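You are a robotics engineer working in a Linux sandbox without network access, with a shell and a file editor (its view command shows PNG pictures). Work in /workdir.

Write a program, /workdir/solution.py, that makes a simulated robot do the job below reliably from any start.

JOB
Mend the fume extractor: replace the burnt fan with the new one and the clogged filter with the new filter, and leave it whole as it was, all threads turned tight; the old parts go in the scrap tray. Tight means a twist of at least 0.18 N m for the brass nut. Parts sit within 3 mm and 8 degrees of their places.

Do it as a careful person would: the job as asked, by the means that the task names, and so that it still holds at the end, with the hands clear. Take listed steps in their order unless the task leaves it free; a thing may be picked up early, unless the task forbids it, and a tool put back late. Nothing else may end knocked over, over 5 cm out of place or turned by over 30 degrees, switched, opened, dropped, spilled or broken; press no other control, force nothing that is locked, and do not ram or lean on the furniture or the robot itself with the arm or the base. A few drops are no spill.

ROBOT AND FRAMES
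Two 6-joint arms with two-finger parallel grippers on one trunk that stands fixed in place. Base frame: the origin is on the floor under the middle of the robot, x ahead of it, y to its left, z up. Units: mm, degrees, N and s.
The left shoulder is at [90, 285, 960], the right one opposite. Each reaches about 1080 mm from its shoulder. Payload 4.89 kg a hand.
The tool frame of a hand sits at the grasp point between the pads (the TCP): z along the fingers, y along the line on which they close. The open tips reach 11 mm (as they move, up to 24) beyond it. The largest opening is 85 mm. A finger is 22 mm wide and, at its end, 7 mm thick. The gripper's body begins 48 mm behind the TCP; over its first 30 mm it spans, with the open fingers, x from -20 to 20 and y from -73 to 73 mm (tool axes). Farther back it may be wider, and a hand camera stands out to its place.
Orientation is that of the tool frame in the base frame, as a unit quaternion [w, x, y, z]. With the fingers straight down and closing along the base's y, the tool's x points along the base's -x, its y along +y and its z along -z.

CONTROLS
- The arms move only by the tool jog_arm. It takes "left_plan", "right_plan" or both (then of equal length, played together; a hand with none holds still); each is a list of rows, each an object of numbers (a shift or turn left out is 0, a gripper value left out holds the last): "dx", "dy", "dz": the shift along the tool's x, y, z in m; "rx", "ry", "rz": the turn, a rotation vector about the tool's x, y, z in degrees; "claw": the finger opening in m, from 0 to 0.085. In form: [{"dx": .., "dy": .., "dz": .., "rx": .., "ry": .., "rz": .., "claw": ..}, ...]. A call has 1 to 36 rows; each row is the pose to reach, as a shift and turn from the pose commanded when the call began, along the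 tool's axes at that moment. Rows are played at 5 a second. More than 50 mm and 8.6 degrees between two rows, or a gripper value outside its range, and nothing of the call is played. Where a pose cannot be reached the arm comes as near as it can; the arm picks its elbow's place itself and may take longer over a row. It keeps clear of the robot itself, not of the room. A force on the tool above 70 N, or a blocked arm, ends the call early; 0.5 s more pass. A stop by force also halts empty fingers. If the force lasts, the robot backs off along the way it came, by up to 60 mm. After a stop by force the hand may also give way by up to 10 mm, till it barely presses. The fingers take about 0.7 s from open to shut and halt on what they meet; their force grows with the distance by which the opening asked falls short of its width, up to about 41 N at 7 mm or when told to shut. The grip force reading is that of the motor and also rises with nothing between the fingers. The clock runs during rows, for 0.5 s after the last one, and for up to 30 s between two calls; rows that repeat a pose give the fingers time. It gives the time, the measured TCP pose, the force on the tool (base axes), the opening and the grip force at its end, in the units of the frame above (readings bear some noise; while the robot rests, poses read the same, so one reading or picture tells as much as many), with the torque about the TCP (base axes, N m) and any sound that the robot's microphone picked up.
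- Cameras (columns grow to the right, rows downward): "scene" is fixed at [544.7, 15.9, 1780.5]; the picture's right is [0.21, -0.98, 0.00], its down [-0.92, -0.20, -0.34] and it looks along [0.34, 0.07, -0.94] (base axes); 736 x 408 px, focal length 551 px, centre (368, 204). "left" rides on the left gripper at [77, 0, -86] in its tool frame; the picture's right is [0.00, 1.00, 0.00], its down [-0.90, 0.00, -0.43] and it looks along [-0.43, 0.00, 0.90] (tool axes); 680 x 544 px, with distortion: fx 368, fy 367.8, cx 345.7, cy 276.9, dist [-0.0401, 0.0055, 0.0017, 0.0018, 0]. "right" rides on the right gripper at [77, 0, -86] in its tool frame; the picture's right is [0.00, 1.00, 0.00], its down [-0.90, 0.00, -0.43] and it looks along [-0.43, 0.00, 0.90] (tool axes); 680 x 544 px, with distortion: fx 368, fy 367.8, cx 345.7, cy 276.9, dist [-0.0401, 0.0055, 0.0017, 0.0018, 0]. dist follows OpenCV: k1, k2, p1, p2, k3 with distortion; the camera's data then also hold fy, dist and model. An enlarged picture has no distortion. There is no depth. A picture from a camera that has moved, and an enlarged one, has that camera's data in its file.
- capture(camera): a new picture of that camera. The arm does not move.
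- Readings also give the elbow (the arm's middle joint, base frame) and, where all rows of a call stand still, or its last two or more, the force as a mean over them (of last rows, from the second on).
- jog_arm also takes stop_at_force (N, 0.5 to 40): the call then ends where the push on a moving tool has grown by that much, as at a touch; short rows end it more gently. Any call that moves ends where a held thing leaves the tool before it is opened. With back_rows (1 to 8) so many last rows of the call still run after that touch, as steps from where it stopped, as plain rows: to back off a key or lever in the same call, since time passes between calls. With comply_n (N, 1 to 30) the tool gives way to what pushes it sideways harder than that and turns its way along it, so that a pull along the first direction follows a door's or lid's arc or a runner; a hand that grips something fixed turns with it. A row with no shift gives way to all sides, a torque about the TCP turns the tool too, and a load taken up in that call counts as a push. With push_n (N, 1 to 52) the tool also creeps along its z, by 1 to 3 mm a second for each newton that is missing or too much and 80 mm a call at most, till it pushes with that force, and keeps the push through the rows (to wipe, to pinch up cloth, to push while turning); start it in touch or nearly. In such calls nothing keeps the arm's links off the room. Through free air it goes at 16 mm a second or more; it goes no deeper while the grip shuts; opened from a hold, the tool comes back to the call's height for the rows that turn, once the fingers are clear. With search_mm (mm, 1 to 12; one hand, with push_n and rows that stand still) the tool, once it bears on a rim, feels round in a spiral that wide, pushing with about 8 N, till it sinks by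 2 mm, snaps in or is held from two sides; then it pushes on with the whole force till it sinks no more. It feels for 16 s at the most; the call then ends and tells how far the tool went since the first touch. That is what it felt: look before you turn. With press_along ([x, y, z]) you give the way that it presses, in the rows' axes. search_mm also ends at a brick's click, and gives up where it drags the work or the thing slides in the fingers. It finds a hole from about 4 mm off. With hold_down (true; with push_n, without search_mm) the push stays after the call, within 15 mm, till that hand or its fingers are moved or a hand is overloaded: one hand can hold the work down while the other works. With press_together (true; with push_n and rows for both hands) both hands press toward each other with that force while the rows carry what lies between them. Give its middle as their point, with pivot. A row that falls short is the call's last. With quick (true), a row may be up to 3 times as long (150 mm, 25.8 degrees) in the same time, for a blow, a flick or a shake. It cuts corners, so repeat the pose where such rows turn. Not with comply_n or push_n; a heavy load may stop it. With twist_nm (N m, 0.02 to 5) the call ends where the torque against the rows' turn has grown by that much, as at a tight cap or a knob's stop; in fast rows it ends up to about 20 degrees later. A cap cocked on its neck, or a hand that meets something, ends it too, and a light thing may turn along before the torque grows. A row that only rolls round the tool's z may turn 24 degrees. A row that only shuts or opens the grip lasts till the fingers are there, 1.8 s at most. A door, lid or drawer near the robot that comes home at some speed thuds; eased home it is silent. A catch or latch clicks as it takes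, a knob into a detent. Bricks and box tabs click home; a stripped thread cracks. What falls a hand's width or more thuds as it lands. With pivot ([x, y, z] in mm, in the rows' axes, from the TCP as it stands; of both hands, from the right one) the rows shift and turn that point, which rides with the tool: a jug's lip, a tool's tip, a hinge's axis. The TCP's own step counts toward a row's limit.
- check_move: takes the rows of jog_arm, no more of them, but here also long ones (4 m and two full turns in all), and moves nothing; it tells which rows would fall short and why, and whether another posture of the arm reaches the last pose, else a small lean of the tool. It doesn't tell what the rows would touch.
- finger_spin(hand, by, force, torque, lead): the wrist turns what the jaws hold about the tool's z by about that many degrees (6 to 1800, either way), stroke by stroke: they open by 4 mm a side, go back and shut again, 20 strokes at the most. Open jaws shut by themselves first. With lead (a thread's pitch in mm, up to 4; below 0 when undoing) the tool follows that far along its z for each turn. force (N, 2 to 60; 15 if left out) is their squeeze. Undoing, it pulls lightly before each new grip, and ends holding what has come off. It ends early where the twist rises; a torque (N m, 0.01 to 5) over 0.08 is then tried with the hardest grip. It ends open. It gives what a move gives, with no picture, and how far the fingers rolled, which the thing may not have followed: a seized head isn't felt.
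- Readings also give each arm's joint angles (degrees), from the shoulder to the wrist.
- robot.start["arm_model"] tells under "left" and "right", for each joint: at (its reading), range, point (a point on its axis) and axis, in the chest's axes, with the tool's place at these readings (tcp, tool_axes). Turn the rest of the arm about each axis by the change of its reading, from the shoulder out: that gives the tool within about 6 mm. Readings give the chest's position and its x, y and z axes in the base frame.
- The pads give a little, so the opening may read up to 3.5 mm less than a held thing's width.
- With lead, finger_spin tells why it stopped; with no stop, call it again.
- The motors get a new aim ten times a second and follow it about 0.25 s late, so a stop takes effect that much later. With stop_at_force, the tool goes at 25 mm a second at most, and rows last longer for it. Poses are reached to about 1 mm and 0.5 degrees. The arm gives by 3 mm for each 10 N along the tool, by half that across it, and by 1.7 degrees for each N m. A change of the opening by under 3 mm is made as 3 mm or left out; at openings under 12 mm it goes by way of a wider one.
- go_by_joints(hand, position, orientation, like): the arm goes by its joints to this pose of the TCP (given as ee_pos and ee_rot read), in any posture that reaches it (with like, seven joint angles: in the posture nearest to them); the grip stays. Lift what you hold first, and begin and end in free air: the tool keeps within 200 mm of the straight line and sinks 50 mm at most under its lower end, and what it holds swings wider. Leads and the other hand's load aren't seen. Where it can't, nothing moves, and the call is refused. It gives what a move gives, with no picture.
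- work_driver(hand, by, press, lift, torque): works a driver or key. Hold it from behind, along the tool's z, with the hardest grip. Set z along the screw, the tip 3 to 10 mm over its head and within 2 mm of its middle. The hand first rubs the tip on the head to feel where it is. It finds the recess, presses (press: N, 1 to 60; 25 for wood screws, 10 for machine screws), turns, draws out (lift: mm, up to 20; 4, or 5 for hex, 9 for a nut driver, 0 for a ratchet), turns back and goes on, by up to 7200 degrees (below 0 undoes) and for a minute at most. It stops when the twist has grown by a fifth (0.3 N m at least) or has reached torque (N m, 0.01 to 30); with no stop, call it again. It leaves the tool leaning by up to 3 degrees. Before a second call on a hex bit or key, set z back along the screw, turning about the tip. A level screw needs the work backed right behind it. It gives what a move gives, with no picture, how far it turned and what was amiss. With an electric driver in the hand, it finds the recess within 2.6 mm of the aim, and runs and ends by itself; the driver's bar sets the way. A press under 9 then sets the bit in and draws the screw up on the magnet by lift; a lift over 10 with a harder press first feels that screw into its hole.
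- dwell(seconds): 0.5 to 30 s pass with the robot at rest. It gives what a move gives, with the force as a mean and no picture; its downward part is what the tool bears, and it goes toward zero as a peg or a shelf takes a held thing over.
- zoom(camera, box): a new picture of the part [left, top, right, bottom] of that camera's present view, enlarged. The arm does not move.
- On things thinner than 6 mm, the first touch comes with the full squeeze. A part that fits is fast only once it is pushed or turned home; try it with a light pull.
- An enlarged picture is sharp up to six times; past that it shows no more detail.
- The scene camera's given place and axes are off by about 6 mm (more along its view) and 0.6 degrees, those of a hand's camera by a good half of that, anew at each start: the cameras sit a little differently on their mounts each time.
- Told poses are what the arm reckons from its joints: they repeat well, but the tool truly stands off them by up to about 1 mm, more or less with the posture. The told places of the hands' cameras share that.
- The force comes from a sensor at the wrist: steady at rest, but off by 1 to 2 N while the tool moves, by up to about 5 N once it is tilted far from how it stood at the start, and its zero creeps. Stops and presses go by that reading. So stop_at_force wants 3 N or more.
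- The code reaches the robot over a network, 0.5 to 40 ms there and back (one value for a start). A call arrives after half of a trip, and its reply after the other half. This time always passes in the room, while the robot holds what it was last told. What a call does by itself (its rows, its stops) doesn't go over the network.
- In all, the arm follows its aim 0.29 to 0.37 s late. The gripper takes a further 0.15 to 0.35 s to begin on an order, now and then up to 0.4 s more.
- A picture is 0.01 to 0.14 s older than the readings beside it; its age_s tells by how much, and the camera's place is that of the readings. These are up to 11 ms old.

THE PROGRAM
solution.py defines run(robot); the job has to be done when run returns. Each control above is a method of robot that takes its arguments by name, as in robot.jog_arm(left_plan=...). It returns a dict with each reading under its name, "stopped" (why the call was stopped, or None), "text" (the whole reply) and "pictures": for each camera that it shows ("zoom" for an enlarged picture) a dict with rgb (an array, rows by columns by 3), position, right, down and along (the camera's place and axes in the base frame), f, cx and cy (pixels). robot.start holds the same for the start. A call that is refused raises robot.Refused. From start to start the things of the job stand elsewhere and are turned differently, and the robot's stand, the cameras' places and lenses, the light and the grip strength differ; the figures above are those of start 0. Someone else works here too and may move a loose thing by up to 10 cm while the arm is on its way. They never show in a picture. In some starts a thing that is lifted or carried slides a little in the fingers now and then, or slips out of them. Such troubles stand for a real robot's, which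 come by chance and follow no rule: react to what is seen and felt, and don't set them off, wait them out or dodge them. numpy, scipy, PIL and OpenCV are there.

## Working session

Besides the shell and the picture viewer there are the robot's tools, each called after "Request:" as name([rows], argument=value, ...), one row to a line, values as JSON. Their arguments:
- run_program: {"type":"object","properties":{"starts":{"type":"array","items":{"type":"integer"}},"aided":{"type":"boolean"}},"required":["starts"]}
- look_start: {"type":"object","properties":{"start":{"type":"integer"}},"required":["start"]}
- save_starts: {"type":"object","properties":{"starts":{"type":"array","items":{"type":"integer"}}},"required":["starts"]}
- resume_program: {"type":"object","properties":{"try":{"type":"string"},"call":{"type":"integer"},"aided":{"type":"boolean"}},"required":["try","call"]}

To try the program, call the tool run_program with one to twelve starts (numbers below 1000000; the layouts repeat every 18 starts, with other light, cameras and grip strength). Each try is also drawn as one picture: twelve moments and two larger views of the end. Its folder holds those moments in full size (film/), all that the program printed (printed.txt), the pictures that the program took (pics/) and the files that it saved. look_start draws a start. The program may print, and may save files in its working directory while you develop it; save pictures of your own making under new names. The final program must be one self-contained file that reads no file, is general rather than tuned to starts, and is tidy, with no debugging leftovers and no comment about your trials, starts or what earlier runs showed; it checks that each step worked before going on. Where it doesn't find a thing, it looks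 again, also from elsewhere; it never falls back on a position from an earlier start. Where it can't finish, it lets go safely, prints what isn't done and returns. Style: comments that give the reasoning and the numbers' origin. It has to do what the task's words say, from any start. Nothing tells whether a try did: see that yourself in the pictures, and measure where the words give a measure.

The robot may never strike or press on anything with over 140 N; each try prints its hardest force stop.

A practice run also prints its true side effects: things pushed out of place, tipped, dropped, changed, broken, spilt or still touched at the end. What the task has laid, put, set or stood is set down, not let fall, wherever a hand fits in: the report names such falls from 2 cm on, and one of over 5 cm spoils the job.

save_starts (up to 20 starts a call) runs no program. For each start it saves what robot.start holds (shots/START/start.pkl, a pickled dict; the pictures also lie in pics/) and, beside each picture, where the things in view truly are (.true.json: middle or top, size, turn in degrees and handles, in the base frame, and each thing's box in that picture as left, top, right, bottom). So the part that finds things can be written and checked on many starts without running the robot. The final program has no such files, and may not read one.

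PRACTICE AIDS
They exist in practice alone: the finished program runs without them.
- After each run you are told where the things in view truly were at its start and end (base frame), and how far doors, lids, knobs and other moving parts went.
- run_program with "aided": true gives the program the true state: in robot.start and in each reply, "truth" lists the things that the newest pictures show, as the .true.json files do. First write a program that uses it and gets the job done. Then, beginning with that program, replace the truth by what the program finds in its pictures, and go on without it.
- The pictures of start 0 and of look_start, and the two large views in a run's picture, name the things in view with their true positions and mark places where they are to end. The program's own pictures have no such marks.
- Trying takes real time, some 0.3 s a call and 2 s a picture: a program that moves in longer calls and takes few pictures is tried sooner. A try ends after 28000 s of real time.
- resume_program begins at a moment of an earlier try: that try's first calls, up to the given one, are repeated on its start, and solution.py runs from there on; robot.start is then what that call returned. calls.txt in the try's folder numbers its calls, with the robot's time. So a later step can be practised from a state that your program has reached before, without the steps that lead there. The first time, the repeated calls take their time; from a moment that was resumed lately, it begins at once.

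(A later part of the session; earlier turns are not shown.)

```bash
cd /workdir && ls && wc -l src/*.py && cat build.sh && cat src/00_head.py src/10_frames.py src/20_shapes.py
```

```text
base.py
build.sh
crop.py
dbg.py
dev.py
e1.py
e2.py
e3.py
e4.py
e5.py
e6.py
e7.py
e8.py
ed.py
exp_cal.py
exp_db.py
exp_survey.py
fitdims.py
flip.py
inj.py
js.py
mounts.pkl
off.py
pics
psheet.py
redo.py
runs
sheet.py
shots
sol_023_dbg.py
sol_first_ok.py
solution.py
src
src_023
src_024
start0
t1.py
t2.py
t3.py
t4.py
t5.py
t6.py
tray_m.py
tray_t.py
tray_t2.py
tray_t3.py
view
   13 src/00_head.py
   85 src/10_frames.py
  216 src/20_shapes.py
  365 src/30_sight.py
  180 src/40_arm.py
  434 src/50_bench.py
  213 src/60_plan.py
  416 src/70_job.py
 1922 total
#!/bin/bash
# build.sh [extra files...]: concatenates src/*.py (+ extras) into solution.py
cd /workdir; cat src/*.py "$@" > solution.py; python -m pyflakes solution.py 2>/dev/null | head; python -c "import ast;ast.parse(open('/workdir/solution.py').read())"; wc -l solution.py
"""Mend the fume extractor."""

import collections
import contextlib
import copy
import functools
import itertools

import cv2
import numpy as np
from scipy.spatial.transform import Rotation


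# ----------------------------------------------------------------------------
# Frames. A pose is a 4 x 4 matrix, in mm.
# ----------------------------------------------------------------------------

X, Y, Z = np.eye(3)
inv = np.linalg.inv
norm = np.linalg.norm


def unit(v):
    return v / (norm(v, axis=-1, keepdims=True) + 1e-12)


def pose(position=(0, 0, 0), turn=(0, 0, 0)):
    """A pose from a position and a rotation vector in degrees."""
    T = np.eye(4)
    T[:3, :3] = Rotation.from_rotvec(turn, degrees=True).as_matrix()
    T[:3, 3] = position
    return T


def apply(T, points):
    return np.asarray(points, float) @ T[:3, :3].T + T[:3, 3]


def shifted(T, by):
    return pose(by) @ T


def at_height(T, z):
    return shifted(T, (z - T[2, 3]) * Z)


def turn_of(T):
    return Rotation.from_matrix(T[:3, :3]).as_rotvec(degrees=True)


def yaw_of(T):
    return np.degrees(np.arctan2(T[1, 0], T[0, 0]))


def angle(a, b):
    return np.degrees(np.arccos(np.clip(unit(a) @ unit(b), -1, 1)))


def tilt_of(T):
    return angle(T[:3, 2], Z)


def swing(a, b):
    """The shortest rotation vector that takes direction a to b."""
    return unit(np.cross(a, b)) * angle(a, b)


def levelled(T):
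    return pose(T[:3, 3], yaw_of(T) * Z)


def distance(A, B):
    return norm(A[:3, 3] - B[:3, 3])


def wrap(degrees, period=360):
    return (degrees + period / 2) % period - period / 2


def pointing_down(position, yaw=0, lean=0):
    """Tool pose with the fingers down. At yaw 0 they close along y and the camera
    is on the robot's side; lean tips the hand away from its camera's side."""
    return pose(position, yaw * Z) @ pose(turn=180 * Y) @ pose(turn=lean * Y)


def box_points(low, high, step):
    """Points over the surface of a box."""
    axes = [np.linspace(a, b, int(np.ceil((b - a) / step)) + 1) for a, b in zip(low, high)]
    grid = np.stack(np.meshgrid(*axes), -1).reshape(-1, 3)
    return grid[(np.isclose(grid, low) | np.isclose(grid, high)).any(1)]


def box_distance(points, low, high):
    """Distance of points from a box, negative inside it."""
    beyond = np.maximum(np.subtract(low, points), np.subtract(points, high))
    return norm(np.maximum(beyond, 0), axis=-1) + np.minimum(beyond.max(-1), 0)


# ----------------------------------------------------------------------------
# The things of the job, as lists of edges. Outer sizes are those of the parts;
# holes, windows and roundings were measured in enlarged pictures.
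# ----------------------------------------------------------------------------

def grazing(sight, along, outward):
    """The direction from a rounded edge's axis to where a line of sight grazes it."""
    out = unit(np.cross(along, sight))
    return out * np.sign((out * outward).sum(-1, keepdims=True))


class Shape:
    """Points along a thing's edges, in a frame at its middle with x along its length.

    Each has the edge's direction and the normals of the two faces that meet there.
    A mark (hole, window, label) lies in one face and shows when that face does; an
    outer edge shows as the outline, when just one of its faces does."""

    def __init__(self, size, colour, turns, two_faced=False, tolerance=0.3):
        self.size, self.half = np.array(size, float), np.array(size) / 2
        self.colour, self.two_faced = colour, two_faced
        self.tolerance = tolerance      # mm by which an edge in a picture may miss its place
        self.turns = [pose(turn=360 * k / turns * Z) for k in range(turns)]     # that leave it the same
        self.round = turns > 4
        self.solids = [(-self.half, self.half)]
        self.reach = norm(self.half)
        self.slight_tilt = np.degrees(2.4 / self.reach)     # lifts its far corner too little to be sure of
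        self.corners = box_points(-self.half, self.half, 999)
        self.flank = box_points(-(self.half - 1) * (1, 0, 1), (self.half - 1) * (1, 0, 1), 2)   # where pads can bear
        self.rests = (0,) if two_faced else (0, 90, 180)    # tilts at which it can come to lie
        self.points, self.along, self.face_a, self.face_b, self.skin, self.skin_face = np.zeros((6, 0, 3))
        self.rounding, self.skin_colour = np.zeros(0), np.zeros(0, str)

    def add(self, points, along, face_a, face_b=None, rounding=0.0):
        new = points, along, face_a, face_a if face_b is None else face_b
        for name, value in zip(("points", "along", "face_a", "face_b"), new):
            setattr(self, name, np.vstack([getattr(self, name), np.broadcast_to(value, points.shape)]))
        self.rounding = np.append(self.rounding, np.full(len(points), rounding))

    def line(self, a, b, *faces, step=3.0, rounding=0.0):
        count = max(2, int(norm(b - a) / step))
        share = (np.arange(count)[:, None] + 0.5) / count
        self.add(a + share * (b - a), unit(b - a), *faces, rounding=rounding)

    def circle(self, centre, diameter, face, count=16, outer=False, rounding=0.0):
        turn = 2 * np.pi * (np.arange(count)[:, None] + 0.5) / count
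        out = np.cos(turn) * X + np.sin(turn) * Y
        self.add(centre + out * (diameter / 2 - rounding), np.cross(Z, out), face,
                 out if outer else None, rounding)

    def window(self, z, length, width, face, corner=1):
        for side in (-1, 1):
            for across, run in ((X * length, Y * (width - 2 * corner)), (Y * width, X * (length - 2 * corner))):
                middle = side * across / 2 + z * Z
                self.line(middle - run / 2, middle + run / 2, face)

    def box(self, rounding, step=3.0):
        """The twelve rounded edges of the thing's bounding box."""
        inner = self.half - rounding
        for run, a, b in ((X, Y, Z), (Y, Z, X), (Z, X, Y)):
            for sa, sb in itertools.product((-1, 1), repeat=2):
                middle, end = (sa * a + sb * b) * inner, run * (inner - rounding)
                self.line(middle - end, middle + end, sa * a, sb * b, step=step, rounding=rounding)

    def paint(self, points, face, colour=None):
        """Spots where the thing's colour shows, or another."""
        points = np.array(points, float)
        self.skin = np.vstack([self.skin, points])
        self.skin_face = np.vstack([self.skin_face, np.broadcast_to(face, points.shape)])
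        self.skin_colour = np.append(self.skin_colour, [colour or self.colour] * len(points))

    def paint_sides(self, colour=None):
        for side in (-1, 1):
            for face, run in ((X, Y), (Y, X)):
                self.paint([(side * face + s * run) * self.half for s in (-0.6, 0, 0.6)], side * face, colour)

    def paint_ring(self, z, radius, face, colour=None):
        turn = np.radians(np.arange(0, 360, 30) + 10)[:, None]
        self.paint(radius * (np.cos(turn) * X + np.sin(turn) * Y) + z * Z, face, colour)

    def alike(self, T, other):
        """Of the poses that look like T, the one turned most like other."""
        flips = [np.eye(4), pose(turn=180 * X)][:1 + self.two_faced]
        return min((T @ flip @ turn for flip in flips for turn in self.turns),
                   key=lambda S: norm(S[:3, :3] - other[:3, :3]) + 2 * norm(S[:3, 2] - other[:3, 2]))

    def gaps(self, points):
        """The least distance of points (own frame) from each of its solids."""
        if self.round:
            points = np.outer(norm(points[:, :2], axis=1), X) + points * Z
        return [box_distance(points, *box).min() for box in self.solids]

    def underside(self, T):
        """The height of its lowest point at pose T."""
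        return (apply(T, self.points)[:, 2] - self.rounding * norm(np.cross(self.along, T[2, :3]), axis=1)).min()

    def seen_from(self, eye, some=slice(None)):
        """Which edge points show from eye (own frame; or many eyes, n x 1 x 3)."""
        to_eye = eye - self.points[some]
        a, b = ((to_eye * face[some]).sum(-1) - self.rounding[some] for face in (self.face_a, self.face_b))
        mark = (self.face_a == self.face_b).all(-1)[some]
        return np.where(mark, a > 0.25 * norm(to_eye, axis=-1), a * b < 0)

    def outline_points(self, eye):
        """The edge points, moved round their roundings to where the sight grazes them."""
        return self.points + grazing(self.points - eye, self.along, self.face_a + self.face_b) * self.rounding[:, None]


# The studs stand 45 mm to each side of the case's middle and end 91 mm over it;
# the two pins for the fan end 26 mm over it.
STUD_SPAN, STUD_TOP, PIN_TOP = 45.0, 91.0, 26.0


def plate_shape(thickness, colour, bore=None):
    """Duct, filters and grille: 112 x 56 mm with two holes and a bore or a window,
    alike from both sides."""
    shape = Shape((112, 56, thickness), colour, 2, two_faced=True)
    shape.box(2.0, step=4)
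    shape.paint_sides()
    for side in (-1, 1):
        z = side * thickness / 2
        for end in (-1, 1):
            shape.circle(end * STUD_SPAN * X + z * Z, 7.2, side * Z)
            shape.paint([(end * x, y, z) for x in (37, 45, 53) for y in (-24, -18, 18, 24)], side * Z)
        shape.paint([(x, y, z) for x in (-24, -8, 8, 24) for y in (-25.5, 25.5)], side * Z)
        if bore:
            shape.circle(z * Z, bore, side * Z, count=48)
        else:
            shape.window(z, 65.7, 45.7, side * Z)
    return shape


def fan_shape(blades, frame):
    """50 x 50 x 20 mm with four corner holes, open on top and shut below."""
    shape = Shape((50, 50, 20), blades, 4)
    shape.box(2.0)
    for side, x, y in itertools.product((-1, 1), repeat=3):
        shape.circle(np.array([20 * x, 20 * y, 10 * side]), 4.2, side * Z, count=12)
    shape.circle(10 * Z, 46, Z, count=40)
    shape.circle(9.2 * Z, 18.1, Z, count=24)
    shape.paint_ring(6, 15, Z)
    shape.paint_ring(-10, 15, -Z, frame)
    shape.paint_sides(frame)
    return shape


class NutShape(Shape):
    """A knurled head, 26 mm across and 10 mm high, on a hub 13 mm across."""

    def __init__(self):
        super().__init__((26, 26, 15), "yellow", 12, tolerance=0.4)
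        self.circle(7.5 * Z, 6.4, Z, count=24)
        self.circle(-8.1 * Z, 6.4, -Z, count=24)
        self.circle(-8.1 * Z, 12.6, -Z, count=24)
        self.circle(-7.6 * Z, 13, -Z, count=24, outer=True, rounding=0.5)
        self.circle(6.1 * Z, 26, Z, count=48, outer=True, rounding=1.4)
        self.circle(-1.0 * Z, 26, -Z, count=48, outer=True, rounding=1.4)
        # A barrel's outline is that of its axis, rounded by its radius.
        for a, b, (low, high, radius) in itertools.product((X, -X), (Y, -Y), ((-1.0, 6.1, 13), (-7.6, -2.6, 6.5))):
            self.line(low * Z, high * Z, a, b, step=1.7, rounding=radius)
        self.paint_ring(7.5, 8, Z)
        self.paint_ring(-2.4, 10, -Z)
        for turn in self.turns:
            self.paint(apply(turn, [(13, 0, 2.5)]), turn[:3, 0])
        self.flank = np.outer(np.linspace(-1.0, 6.1, 8), Z)
        self.rests += (45,)     # on the rims of head and hub

    def seen_from(self, eye, some=slice(None)):
        """The head also hides the hub from above."""
        points = self.points[some]
        share = (-2.4 - points[:, 2]) / np.maximum(eye[..., 2] - points[:, 2], 1e-3)
        crossing = points + share[..., None] * (eye - points)
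        hidden = (points[:, 2] < -2.4) & (np.hypot(norm(crossing[..., :2], axis=-1), self.rounding[some]) < 13)
        return super().seen_from(eye, some) & ~hidden


def top_shape(plate, nuts):
    """A plate on the studs with nuts, given as (shape, place), less the edges that they may cover."""
    shape = Shape(plate.size, plate.colour, 2)
    for part, offset in [(plate, 0 * X)] + nuts:
        keep = (np.hypot(np.abs(part.points[:, 0]) - STUD_SPAN, part.points[:, 1]) > 19) & (part.face_a[:, 2] >= 0)
        keep = keep | (np.abs(part.points[:, 1]) > 22) if part is plate else part.face_a[:, 2] > 0
        shape.add(part.points[keep] + offset, part.along[keep], part.face_a[keep], part.face_b[keep], part.rounding[keep])
        top = part.skin_face[:, 2] > 0
        shape.paint(part.skin[top] + offset, Z, part.colour)
    return shape


def case_shape():
    """160 x 96 x 36 mm; white on grey looks 0.3 mm larger."""
    shape = Shape((160.3, 96.3, 36), "white", 2)
    shape.box(4.5)
    shape.paint([(x, y, 18) for x in (-70, 70) for y in (-38, -19, 0, 19, 38)], Z)
    shape.paint([(x, y, 18) for x in (-45, -15, 15, 45) for y in (-40, 40)], Z)
    shape.solids += [((x - 3, -3, 18), (x + 3, 3, STUD_TOP)) for x in (-STUD_SPAN, STUD_SPAN)]
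    return shape


def tray_shape():
    """210 x 110 x 24 mm, with a floor of 4 mm. Its rim is a soft bead, 5.4 mm wide."""
    shape = Shape((210, 110, 24), "red", 2, tolerance=0.9)
    for side, (across, run) in itertools.product((-1, 1), ((X, Y), (Y, X))):
        out, end = side * across, run * (shape.half - 11)
        for inset, z, faces, rounding in ((1.35, 10.65, (Z, out), 1.35), (4.05, 10.65, (Z, -out), 1.35),
                                          (3.3, -9, (-Z, out), 3.0)):
            middle = out * (shape.half - inset) + z * Z
            shape.line(middle - end, middle + end, *faces, rounding=rounding)
        shape.paint(out * (shape.half - 2.7) + 12 * Z + np.outer(np.linspace(-1, 1, 6), end), Z)
    shape.paint([(x, y, 12) for x in (-97, -60, -20, 20, 60, 97) for y in (-47, -16, 16, 47)], Z)
    shape.solids = [(-shape.half, (105, 55, -8))]
    for side in (-1, 1):
        shape.solids += [((102.5 * side - 2.5, -55, -12), (102.5 * side + 2.5, 55, 12)),
                         ((-105, 52.5 * side - 2.5, -12), (105, 52.5 * side + 2.5, 12))]
    return shape
```

```bash
cd /workdir && cat src/30_sight.py src/40_arm.py
```

```text
# ----------------------------------------------------------------------------
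# Seeing: a shape's edges are laid over pictures and moved till they match.
# ----------------------------------------------------------------------------

def pick_pixels(image, uv):
    """Bilinear samples of an image at pixel places of any array shape."""
    flat = np.nan_to_num(uv.reshape(-1, 2)).astype(np.float32)
    padded = np.pad(flat, ((0, 1024 - len(flat) % 1024), (0, 0))).reshape(-1, 1024, 2)
    values = cv2.remap(image, padded, None, cv2.INTER_LINEAR, borderMode=cv2.BORDER_REPLICATE)
    return values.reshape((-1,) + image.shape[2:])[:len(flat)].reshape(uv.shape[:-1] + image.shape[2:])


def camera_pose(picture):
    T = np.eye(4)
    axes = np.array([picture[k] for k in ("right", "down", "along")]).T
    T[:3, :3], T[:3, 3] = Rotation.from_matrix(axes).as_matrix(), picture["position"]
    return T


class View:
    """One picture. Its camera stands at carrier @ mount; hidden marks what fingers cover."""

    def __init__(self, picture, carrier, mount):
        self.carrier, self.mount = carrier, mount
        self.image = picture["rgb"].astype(np.float32)
        self.focal = np.array([picture["f"], picture.get("fy", picture["f"])])
        self.centre = np.array([picture["cx"], picture["cy"]])
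        self.lens = np.array(picture.get("dist", np.zeros(5)), float)
        self.size = np.array(self.image.shape[1::-1])
        self.hidden = np.zeros(self.image.shape[:2], np.float32)
        self.cache = {}

    @property
    def T(self):
        return self.carrier @ self.mount

    def from_tool(self):
        """This view in the frame of the tool that carries the camera."""
        view = copy.copy(self)
        view.carrier = np.eye(4)
        return view

    def mounted(self, mount):
        view = copy.copy(self)
        view.mount = mount
        return view

    def pixels(self, local):
        """Pixel places of points in the camera's frame (OpenCV's lens model)."""
        xy = np.clip(local[..., :2] / np.maximum(local[..., 2:], 1.0), -1.6, 1.6)
        x, y, r2 = xy[..., 0], xy[..., 1], (xy ** 2).sum(-1)
        k1, k2, p1, p2, k3 = self.lens
        radial = 1 + r2 * (k1 + r2 * (k2 + r2 * k3))
        bent = np.stack([x * radial + 2 * p1 * x * y + p2 * (r2 + 2 * x * x),
                         y * radial + 2 * p2 * x * y + p1 * (r2 + 2 * y * y)], -1)
        return bent * self.focal + self.centre

    def project(self, points):
        return self.pixels(apply(inv(self.T), points))

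    def rays(self, uv):
        """Directions of sight through pixels; the slight distortion is left out."""
        return np.column_stack([(uv - self.centre) / self.focal, np.ones(len(uv))]) @ self.T[:3, :3].T

    def shows(self, uv):
        inside = ((uv > 3) & (uv < self.size - 4)).all(-1)
        return inside & (pick_pixels(self.hidden, uv) < 0.5)

    def scale_at(self, point):
        """Pixels to the mm at a point."""
        return self.focal[0] / max(apply(inv(self.T), point)[2], 30.0)

    def covering(self, solids):
        """This view with convex solids (each a list of corners) marked as hiding."""
        view = copy.copy(self)
        view.hidden = self.hidden.copy()
        for corners in solids:
            hull = cv2.convexHull(np.round(self.project(corners)).astype(np.int32))
            cv2.fillConvexPoly(view.hidden, hull, 1.0)
        return view

    def past(self, shape, T, others):
        """This view with those of the other (shape, pose) masked that stand before a shape at T."""
        solids = []
        for other, place in others:
            corners, eye = apply(inv(place) @ T, shape.corners), apply(inv(place), self.T[:3, 3])
            # The other's face that parts the two; from the shape's side of it, it hides nothing.
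            gaps = np.concatenate([corners.min(0) - other.half, -corners.max(0) - other.half])
            if np.concatenate([eye - other.half, -eye - other.half])[gaps.argmax()] < 0:
                solids.append(apply(place, other.corners))
        return self.covering([s for s in solids if apply(inv(self.T), s)[:, 2].min() > 20])

    def smooth(self):
        if "smooth" not in self.cache:
            self.cache["smooth"] = cv2.GaussianBlur(self.image, (0, 0), 0.8)
        return self.cache["smooth"]

    def colour(self, name):
        """Where the picture has a colour of COLOURS, as a map of 0 to 1."""
        if "hsv" not in self.cache:
            hsv = cv2.cvtColor(self.smooth() / 255, cv2.COLOR_RGB2HSV)
            # The mat makes up most of what is grey, so it gives the measure of brightness.
            grey = hsv[(hsv[..., 1] < 0.3) & (self.hidden < 0.5), 2]
            hsv[..., 2] /= max(np.percentile(grey, 40), 0.05) if len(grey) else 0.3
            self.cache["hsv"] = hsv
        if name not in self.cache:
            hue, saturation, value = np.moveaxis(self.cache["hsv"], -1, 0)
            (h0, h1), (s0, s1), (v0, v1) = COLOURS[name]
            mask = ((hue - h0) % 360 <= h1 - h0) & (saturation >= s0) & (saturation <= s1) & (value >= v0) & (value <= v1)
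            self.cache[name] = mask.astype(np.float32)
        return self.cache[name]

    def edge_field(self, spread):
        """Thin edges as doubled-angle direction vectors, smeared over spread pixels.

        A point on an edge reads about 1 along the edge's normal and -1 across it,
        so clutter of all directions cancels."""
        spread = round(max(spread, 0.8), 1)
        if "edges" not in self.cache:
            image = cv2.GaussianBlur(self.image, (0, 0), 1.1)
            light = image.mean(-1, keepdims=True) + DARK
            gx, gy = (cv2.Sobel(image, cv2.CV_32F, *d, scale=1 / 8) / light for d in ((1, 0), (0, 1)))
            field = np.dstack([(gx * gx - gy * gy).mean(-1), 2 * (gx * gy).mean(-1)])
            strength = np.sqrt(norm(field, axis=-1))
            thin = cv2.Canny((gx * 2000).astype(np.int16), (gy * 2000).astype(np.int16), 20, 30, L2gradient=True)
            weight = (thin > 0) * np.clip(strength / 0.035, 0, 1)
            self.cache["edges"] = (unit(field) * weight[..., None]).astype(np.float32)
        if self.cache.get("spread") != spread:
            self.cache.update(spread=spread, field=cv2.GaussianBlur(self.cache["edges"], (0, 0), spread) * (2.5 * spread))
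        return self.cache["field"]


# Ranges of hue, saturation and brightness (the mat's is 1), wide enough for any colour cast.
COLOURS = {
    "teal": ((160, 203), (0.3, 1), (0.25, 9)),
    "blue": ((203, 232), (0.45, 1), (0.25, 9)),
    "yellow": ((34, 62), (0.52, 1), (0.4, 9)),
    "red": ((-15, 12), (0.45, 1), (0.4, 9)),
    "tan": ((22, 55), (0.15, 0.55), (0.5, 9)),
    "brown": ((-5, 36), (0.25, 1), (0, 1.1)),
    "white": ((0, 360), (0, 0.24), (1.2, 99)),
    "grey": ((0, 360), (0, 0.36), (0.5, 1.6)),
    "black": ((0, 360), (0, 0.6), (0, 0.7)),
}
DARK = 25.0     # added to the brightness in contrasts, so that grain in the dark counts little
Match = collections.namedtuple("Match", "view points normals targets found strength")


def match_edges(shape, T, view, within):
    """For each edge point in view, the best edge within so many mm along its normal."""
    eye = apply(inv(T), view.T[:3, 3])
    points = shape.outline_points(eye)
    uv = view.project(apply(T, points))
    keep = shape.seen_from(eye) & view.shows(uv)
    points, uv = points[keep], uv[keep]
    if not keep.any():
        return Match(view, points, uv, uv, np.zeros(0, bool), np.zeros(0))
    along = unit(view.project(apply(T, points + 0.1 * shape.along[keep])) - uv)
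    normals = along[:, ::-1] * (1, -1)
    span = max(2.0, within * view.scale_at(T[:3, 3]))
    steps = np.arange(-np.ceil(span) - 1, np.ceil(span) + 1.1, 0.5)
    line = uv[:, None] + steps[:, None] * normals[:, None]
    profile = np.mean([pick_pixels(view.smooth(), line + s * along[:, None]) for s in (-1, 0, 1)], 0)
    slope = norm(profile[:, 2:] - profile[:, :-2], axis=-1) / np.sqrt(3)
    contrast = (slope / (profile[:, 1:-1].mean(-1) + DARK))[:, 1:-1]
    before, here, after, offsets = slope[:, :-2], slope[:, 1:-1], slope[:, 2:], steps[2:-2]
    peak = (here >= before) & (here > after) & (contrast > 0.012)
    strength = peak * np.sqrt(np.minimum(contrast / 0.15, 1))
    best = np.arange(len(uv)), (strength * np.exp(-(offsets / span) ** 2)).argmax(1)
    bend = np.minimum(before[best] - 2 * here[best] + after[best], -1e-6)
    offset = offsets[best[1]] + 0.25 * np.clip((before[best] - after[best]) / bend, -1, 1)
    return Match(view, points, normals, uv + offset[:, None] * normals, peak[best], strength[best])


def misses(matches, T, mount=None):
    """How far each matched edge point is off its edge in the picture, in mm."""
    off = []
    for m in matches:
        camera = m.view.T if mount is None else m.view.carrier @ mount
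        uv = m.view.pixels(apply(inv(camera) @ T, m.points))
        off.append(((uv - m.targets) * m.normals).sum(-1) / m.view.scale_at(T[:3, 3]))
    return np.concatenate(off)


def robust_step(residuals, x, leeway, found, tolerance):
    """Gauss-Newton with Tukey's weights; leeway is how far each unknown may stray from 0.

    Neighbouring edge points err alike, so each counts as if good to 1 mm only."""
    prior = 1 / np.square(leeway)
    for _ in range(3):
        r = residuals(x)
        J = np.stack([(residuals(x + 0.01 * e) - r) / 0.01 for e in np.eye(len(x))], 1)
        weight = found * np.maximum(1 - (r / tolerance) ** 2, 0) ** 2
        x = x - np.linalg.solve(J.T @ (weight[:, None] * J) + np.diag(prior), J.T @ (weight * r) + prior * x)
    return x


def nudged(T, x):
    """T shifted by x[:3] and turned about its own middle by x[3:], in the base's axes.
    Takes stacks of either as well."""
    x = np.asarray(x, float)
    out = np.array(np.broadcast_to(T, np.broadcast_shapes(T.shape, x.shape[:-1] + (4, 4))))
    out[..., :3, :3] = Rotation.from_rotvec(x[..., 3:6], degrees=True).as_matrix() @ T[..., :3, :3]
    out[..., :3, 3] += x[..., :3]
    return out


# Which ways a pose is open: shifts along x, y, z and turns about them.
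FREE = np.ones(6)
UPRIGHT = np.array([1, 1, 1, 1e-3, 1e-3, 1])
LEVEL = np.array([1, 1, 1e-3, 1e-3, 1e-3, 1])
# share and count: of the edge points in view that match; strength: the share, weighted by contrast.
Fit = collections.namedtuple("Fit", "T share count colour strength")
NO_FIT = Fit(None, 0.0, 0, 0.0, 0.0)


def good(fit):
    """A right pose matches 70 to 95 % of its edges, chance ones under half. Where most
    do, little colour is asked for: that may be in shadow or behind a stud."""
    return fit.share > 0.55 and fit.count > 40 and fit.colour > (0.2 if fit.share > 0.75 else 0.4)


def merit(fit):
    return fit.count * fit.strength * (0.3 + fit.colour)


def refine(shape, start, views, ways=FREE, reaches=(2.0, 1.4, 1.0, 0.7, 0.5, 0.4)):
    """Pull a nearly right pose onto the edges, reaching out ever less far (mm)."""
    x = np.zeros(6)
    pixel = max(1 / view.scale_at(start[:3, 3]) for view in views)
    for reach in np.maximum(reaches, 1.3 * shape.tolerance):
        matches = [match_edges(shape, nudged(start, x), view, reach) for view in views]
        found = np.concatenate([m.found for m in matches])
        if found.sum() < 20:
            return NO_FIT
        x = robust_step(lambda x: misses(matches, nudged(start, x)), x, 5 * ways, found, max(reach, 1.2 * pixel))
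    T = nudged(start, x)
    close = found & (np.abs(misses(matches, T)) < max(shape.tolerance, 0.6 * pixel))
    colour = max(colour_scores(shape, T[None], view)[0] for view in views)
    return Fit(T, close.mean(), int(close.sum()), colour, (close * np.concatenate([m.strength for m in matches])).mean())


def in_camera(view, poses, *vectors):
    """Eyes in the frames of a stack of poses, and (points, directions...) in the camera's frame."""
    local = (inv(view.T) @ poses).astype(np.float32)
    turned = [v.astype(np.float32) @ local[:, :3, :3].transpose(0, 2, 1) for v in vectors]
    turned[0] += local[:, None, :3, 3]
    return (-local[:, None, :3, 3] @ local[:, :3, :3], *turned)


def colour_scores(shape, poses, view):
    """For each pose, the share of the shape's spots that have their colour."""
    eyes, points = in_camera(view, poses, shape.skin)
    uv = view.pixels(points)
    facing = np.maximum((unit(eyes - shape.skin) * shape.skin_face).sum(-1), 0)
    weight = facing * view.shows(uv)
    right = sum((shape.skin_colour == name) * pick_pixels(view.colour(name), uv) for name in set(shape.skin_colour))
    return (right * weight).sum(1) / np.maximum(weight.sum(1), 0.4 * facing.sum(1) + 1e-6)


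def edge_scores(shape, poses, view, spread, stride):
    """For each pose, how well every stride-th edge point lies on an edge, within spread pixels."""
    some = slice(None, None, stride)
    eyes, points, along, outward = in_camera(view, poses, shape.points[some], shape.along[some],
                                             (shape.face_a + shape.face_b)[some])
    uv = view.pixels(points + grazing(points, along, outward) * shape.rounding[some, None].astype(np.float32))
    dx, dy = np.moveaxis(unit(along[..., :2] * points[..., 2:] - points[..., :2] * along[..., 2:]), -1, 0)
    field = pick_pixels(view.edge_field(spread), uv)
    response = np.clip(field[..., 0] * (dy * dy - dx * dx) - field[..., 1] * 2 * dx * dy, -0.2, 1)
    facing = shape.seen_from(eyes, some)
    seen = facing & view.shows(uv)
    return (response * seen).sum(1) / np.maximum(seen.sum(1), 0.6 * facing.sum(1) + 1)


def search(shape, poses, views, ways=FREE):
    """The best fit that grows out of a stack of rough poses.

    The best of them are shaken at random, ever less, on ever sharper edges.
    The first is the expected pose, where there is one. It wins unless another is clearly
    better, so a pose does not drift along edges that leave it open."""
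    rng = np.random.default_rng(len(poses))
    first, middle = poses[0], np.median(poses[:, :3, 3], axis=0)
    ways = ways * np.repeat([1, 70 / shape.reach], 3)

    def scores(poses, blur, stride):
        return sum(edge_scores(shape, poses, view, blur * view.scale_at(middle), stride)
                   + 0.5 * colour_scores(shape, poses, view) for view in views)

    coarse = min(3.5, shape.reach / 9)
    for blur, keep, stride in ((coarse, 120, 5), (0.7 * coarse, 50, 3), (0.45 * coarse, 20, 3), (0.25 * coarse, 8, 2)):
        score = scores(poses, blur, stride)
        best = np.argsort(-score)[:keep]
        poses, score = poses[best], score[best]
        for _ in range(8):
            tries = 240 // len(poses)
            steps = rng.normal(size=(tries * len(poses), 6)) * (rng.random((tries * len(poses), 6)) < 0.5)
            new = nudged(np.tile(poses, (tries, 1, 1)), steps * ways * blur)
            # Depth shows least, so it gets larger steps of its own, along the line of sight.
            sight = unit(new[:, :3, 3] - views[0].T[:3, 3])
            new[:, :3, 3] += sight * rng.normal(size=(len(new), 1)) * 1.5 * blur * ways[2]
            gain = scores(new, blur, stride).reshape(tries, -1)
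            pick, each = gain.argmax(0), np.arange(len(poses))
            better = gain[pick, each] > score
            poses[better] = new.reshape(tries, -1, 4, 4)[pick, each][better]
            score = np.maximum(score, gain[pick, each])
    fits = [refine(shape, T, views, np.minimum(ways, 1)) for T in [first, *poses[np.argsort(-score)[:4]]]]
    best = max(fits, key=merit)
    as_good = fits[0].strength > 0.92 * best.strength and fits[0].count > 0.5 * best.count
    return fits[0] if as_good and fits[0].colour > best.colour - 0.4 else best


def scattered(T, shift, turn, ways=FREE, count=600):
    """T and random poses round it, by about shift mm and turn degrees."""
    steps = np.random.default_rng(count).normal(size=(count, 6)) * np.repeat([shift, turn], 3) * ways
    steps[0] = 0
    return nudged(T, steps)


def colour_seeds(shape, view, rests, middle, radius, count=6000):
    """Rough poses that put a spot of the shape on a pixel of its colour, near middle.

    rests is a stack of poses that gives the heights and attitudes to choose from."""
    rng = np.random.default_rng(count)
    poses = nudged(rests[rng.integers(len(rests), size=count)], np.outer(rng.uniform(0, 360, count), np.eye(6)[5]))
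    upward = poses[:, 2, :3] @ shape.skin_face.T + rng.random((count, len(shape.skin)))
    spot = upward.argmax(1)
    eye, found = view.T[:3, 3], []
    for name in set(shape.skin_colour):
        rows, columns = np.nonzero(cv2.erode(view.colour(name), np.ones((2, 2))) > view.hidden)
        rays = view.rays(np.stack([columns, rows], 1)[rng.permutation(len(rows))[:20000]])
        level = eye + rays * ((middle[2] - eye[2]) / np.minimum(rays[:, 2:], -0.05))
        rays = rays[norm(level - middle, axis=1) < radius + shape.reach]
        mine = shape.skin_colour[spot] == name
        if len(rays) and mine.any():
            rays, T = rays[rng.integers(len(rays), size=mine.sum())], poses[mine]
            lever = (T[:, :3, :3] @ shape.skin[spot[mine], :, None])[..., 0]
            T[:, :3, 3] = eye + rays * ((T[:, 2, 3] + lever[:, 2] - eye[2]) / rays[:, 2])[:, None] - lever
            found.append(T)
    return np.concatenate(found) if found else np.zeros((0, 4, 4))


def solve_mount(mount, parts, sightings):
    """Where a hand's camera truly sits, from one thing seen out of several attitudes.

    parts lists the thing's (shape, pose in it), sightings each picture's (views of these
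    parts, pose as seen in it). Only the true mount makes them agree. Returns it with the
    thing's pose and the share of edges that then match."""
    start = levelled(sightings[0][1])
    x, leeway = np.zeros(12), np.concatenate([[5, 5, 5, 0.5, 0.5, 0.5], 20 * UPRIGHT])
    matches = [[match_edges(shape, T @ place, views[k], 0.5) for views, T in sightings]
               for k, (shape, place) in enumerate(parts)]

    def residuals(x):
        return np.concatenate([misses(each, nudged(start, x[6:]) @ place, nudged(mount, x[:6]))
                               for each, (_, place) in zip(matches, parts)])

    for tolerance in (40, 4, 1.5, 1.0, 0.7, 0.5):
        if tolerance < 1.5:
            matches = [[match_edges(shape, nudged(start, x[6:]) @ place, m.view.mounted(nudged(mount, x[:6])), tolerance)
                        for m in each] for each, (shape, place) in zip(matches, parts)]
        found = np.concatenate([m.found for each in matches for m in each])
        x = robust_step(residuals, x, leeway, found, tolerance)
    return nudged(mount, x[:6]), levelled(nudged(start, x[6:])), (found & (np.abs(residuals(x)) < 0.35)).mean()


# ----------------------------------------------------------------------------
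# An arm with its gripper and camera.
# ----------------------------------------------------------------------------

class Setback(Exception):
    """A step went wrong in a way that looking again and repeating it can mend."""


class GiveUp(Exception):
    """A step failed too often."""


def tip_of(opening):
    """How far the finger tips reach past the TCP. They swing on 57.5 mm links,
    from 11 mm when open to 24 mm when nearly shut."""
    return np.sqrt(57.5 ** 2 - (opening / 2 - 5.5) ** 2) - 33


def finger_boxes(opening):
    """Pad, finger back and knuckle of both fingers as (low, high) corners, tool frame."""
    tip, y = tip_of(opening), opening / 2
    one = [((-11, y, tip - 38), (11, y + 7.5, tip)),
           ((-8, y + 7, tip - 46), (8, y + 15, tip - 5)),
           ((-18, y + 4, -60), (18, y + 34, tip - 43))]
    return one + [((a[0], -b[1], a[2]), (b[0], -a[1], b[2])) for a, b in one]


@functools.lru_cache(maxsize=None)
def hand_points(opening):
    """Points over the fingers, and over the gripper's body, the wrist and the camera."""
    rest = [((-20, -73, -100), (20, 73, -48)), ((-55, -40, -290), (45, 40, -83)), ((40, -18, -130), (100, 18, -80))]
    return np.vstack([box_points(*box, 6) for box in finger_boxes(opening)] + [box_points(*box, 16) for box in rest])


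Posture = collections.namedtuple("Posture", "stretch roll")
FULL_STRETCH = 817.0    # upper arm and forearm in line, from the arm model
ROLL_LIMIT = 168.0      # the last joint ends at 175 degrees


class Arm:
    def __init__(self, robot, side):
        self.robot, self.side = robot, side
        self.shift = np.zeros(3)    # added to its readings so that both arms agree
        self.take(robot.start)
        self.aim = self.T       # jog rows count from the pose last commanded
        self.held = self.took_at = None
        model = robot.start["arm_model"][side]
        point, axis = np.array(model["point"]), np.array(model["axis"])
        self.base = robot.start["chest position"] + point[0]
        self.offset = (point[6] - point[0]) @ axis[1]
        self.mount = inv(self.T) @ camera_pose(robot.start["pictures"][side])
        self.told_mount = self.mount

    def take(self, reply):
        """Keep this arm's readings from a reply."""
        w, x, y, z = reply[self.side + "_ee_rot"]
        self.T = pose(reply[self.side + "_ee_pos"] + self.shift, Rotation.from_quat([x, y, z, w]).as_rotvec(degrees=True))
        self.opening = reply[self.side + "_gripper_width"]
        self.reply, self.stop = reply, reply["stopped"] or ""

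    def move_frame(self, by):
        self.shift, self.T, self.aim = self.shift + by, shifted(self.T, by), shifted(self.aim, by)

    def posture(self, T):
        """How far the arm is stretched and its last joint rolled at a tool pose.

        By the arm model the wrist lies 242 mm behind the TCP, a fixed offset beside
        the arm's plane and 100 mm from the forearm's end."""
        wrist = T[:3, 3] - 242 * T[:3, 2] - self.base
        heading = np.arctan2(wrist[1], wrist[0]) - np.arcsin(self.offset / max(norm(wrist[:2]), 140))
        across = np.array([-np.sin(heading), np.cos(heading), 0])
        forearm_end = wrist - self.offset * across - 100 * unit(np.cross(T[:3, 2], across))
        return Posture(norm(forearm_end), np.degrees(np.arctan2(across @ T[:3, 0], across @ T[:3, 1])))

    def reaches(self, T, spare=6.0):
        stretch, roll = self.posture(T)
        return 330 < stretch < FULL_STRETCH - spare and abs(roll) < ROLL_LIMIT

    def eased(self, T, spare=5.0):
        """T, leant outward just enough to come within reach; a degree gains 4.5 mm."""
        outward = unit((T[:3, 3] - self.base) * (1, 1, 0))
        for _ in range(40):
            if self.posture(T).stretch < FULL_STRETCH - spare:
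                break
            T = nudged(T, np.concatenate([np.zeros(3), 0.3 * np.cross(outward, Z)]))
        return T

    def between(self, A, B, step):
        """Poses on the straight way from A to B, rolling the way round that the wrist allows."""
        swings = [swing(-Z, T[:3, 2]) for T in (A, B)]
        yaws = [yaw_of(pose(turn=-s) @ T @ pose(turn=180 * Y)) for s, T in zip(swings, (A, B))]
        roll = self.posture(A).roll - self.posture(B).roll
        turn = roll + wrap(yaws[1] - yaws[0] - roll)
        # Rows may turn 8.6 degrees; the easing below makes the middle ones 1.3 times the mean.
        count = int(1.3 * max(distance(A, B) / step, (abs(turn) + norm(swings[1] - swings[0])) / 8)) + 1
        share = np.arange(1, count + 1) / count
        share -= 0.3 * np.sin(2 * np.pi * share) / (2 * np.pi)
        return [pose((1 - s) * A[:3, 3] + s * B[:3, 3], (1 - s) * swings[0] + s * swings[1])
                @ pointing_down((0, 0, 0), yaws[0] + s * turn) for s in share]

    def play(self, poses, opening=None, **options):
        """One jog through poses. Tells whether it ran to its end."""
        rows = []
        for T in poses:
            step = inv(self.aim) @ T
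            values = np.concatenate([step[:3, 3] / 1000, turn_of(step)]).tolist()
            rows.append(dict(zip(("dx", "dy", "dz", "rx", "ry", "rz"), values)))
            if opening is not None:
                rows[-1]["claw"] = min(opening, 85) / 1000
        self.take(self.robot.jog_arm(**{self.side + "_plan": rows}, **options))
        whole = not self.stop and "out of reach" not in self.reply["text"]
        self.aim = poses[-1] if whole and "push_n" not in options else self.T
        if self.held and ("left the tool" in self.stop or self.opening < self.held.shape.size[1] - 6):
            thing = self.let_go()
            thing.lost = thing.fell = True
            raise Setback(f"the {thing.name} slipped out of the fingers")
        return whole

    def hold(self, thing):
        self.held, self.took_at = thing, self.aim
        thing.rest_on(self)

    def let_go(self):
        thing, self.held = self.held, None
        thing.rest_on(None)
        return thing

    def go(self, *targets, step=40.0, opening=None, guard=None):
        """Move through targets; with guard (N), stop at a touch. Tells whether it arrived."""
        poses = [self.aim]
        for target in targets:
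            poses += self.between(poses[-1], target, step)
        poses = poses[1:] + [poses[-1]] * 2
        options = {"stop_at_force": guard} if guard else {}
        # Twenty rows turn less than half a turn, so their rotation vectors stay unique.
        for first in range(0, len(poses), 20):
            if not self.play(poses[first:first + 20], opening, **options):
                if not guard:
                    raise Setback(f"the {self.side} arm did not arrive: {self.stop or 'out of reach'}")
                return False
        return True

    def creep(self, target, up, heights):
        """Come down to target in steps, learning by how much the arm misses its aim.

        Each move lands with a steady bias and 0.25 mm of scatter, so each corrects a
        part. Returns the aim that gives target, or None after a touch."""
        aim = target
        for height in heights:
            if not self.go(shifted(aim, height * up), step=5, guard=5):
                return None
            miss = shifted(target, height * up)[:3, 3] - self.T[:3, 3]
            aim = shifted(aim, 0.55 * np.clip(miss, -1.5, 1.5))
        return aim

    def grip(self, opening):
        self.play([self.aim] * 2, opening)

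    def spin(self, **options):
        """Turn what is between the fingers. Returns the reply's text."""
        self.take(self.robot.finger_spin(hand=self.side, **options))
        self.aim = self.T
        return self.reply["text"]

    def look(self):
        """A picture from the hand, with the fingers masked."""
        picture = self.robot.capture(camera=self.side)["pictures"][self.side]
        # The camera's told axes have one more decimal than the tool's quaternion.
        tool = camera_pose(picture) @ inv(self.told_mount)
        tool[:3, 3] = self.T[:3, 3]
        fingers = [box_points(np.subtract(low, 1.5), np.add(high, 1.5), 999) for low, high in finger_boxes(self.opening)]
        return View(picture, tool, self.mount).covering([apply(tool, corners) for corners in fingers])

    def viewpoint(self, point, turn, away):
        """The tool pose, turned like turn, that has point in the clear part of its
        picture, 12 degrees off the camera's axis on the side away from the fingers."""
        seen = apply(self.mount, away * np.array([0, -0.21, 0.98]))
        return shifted(turn, point - apply(turn, seen))
```

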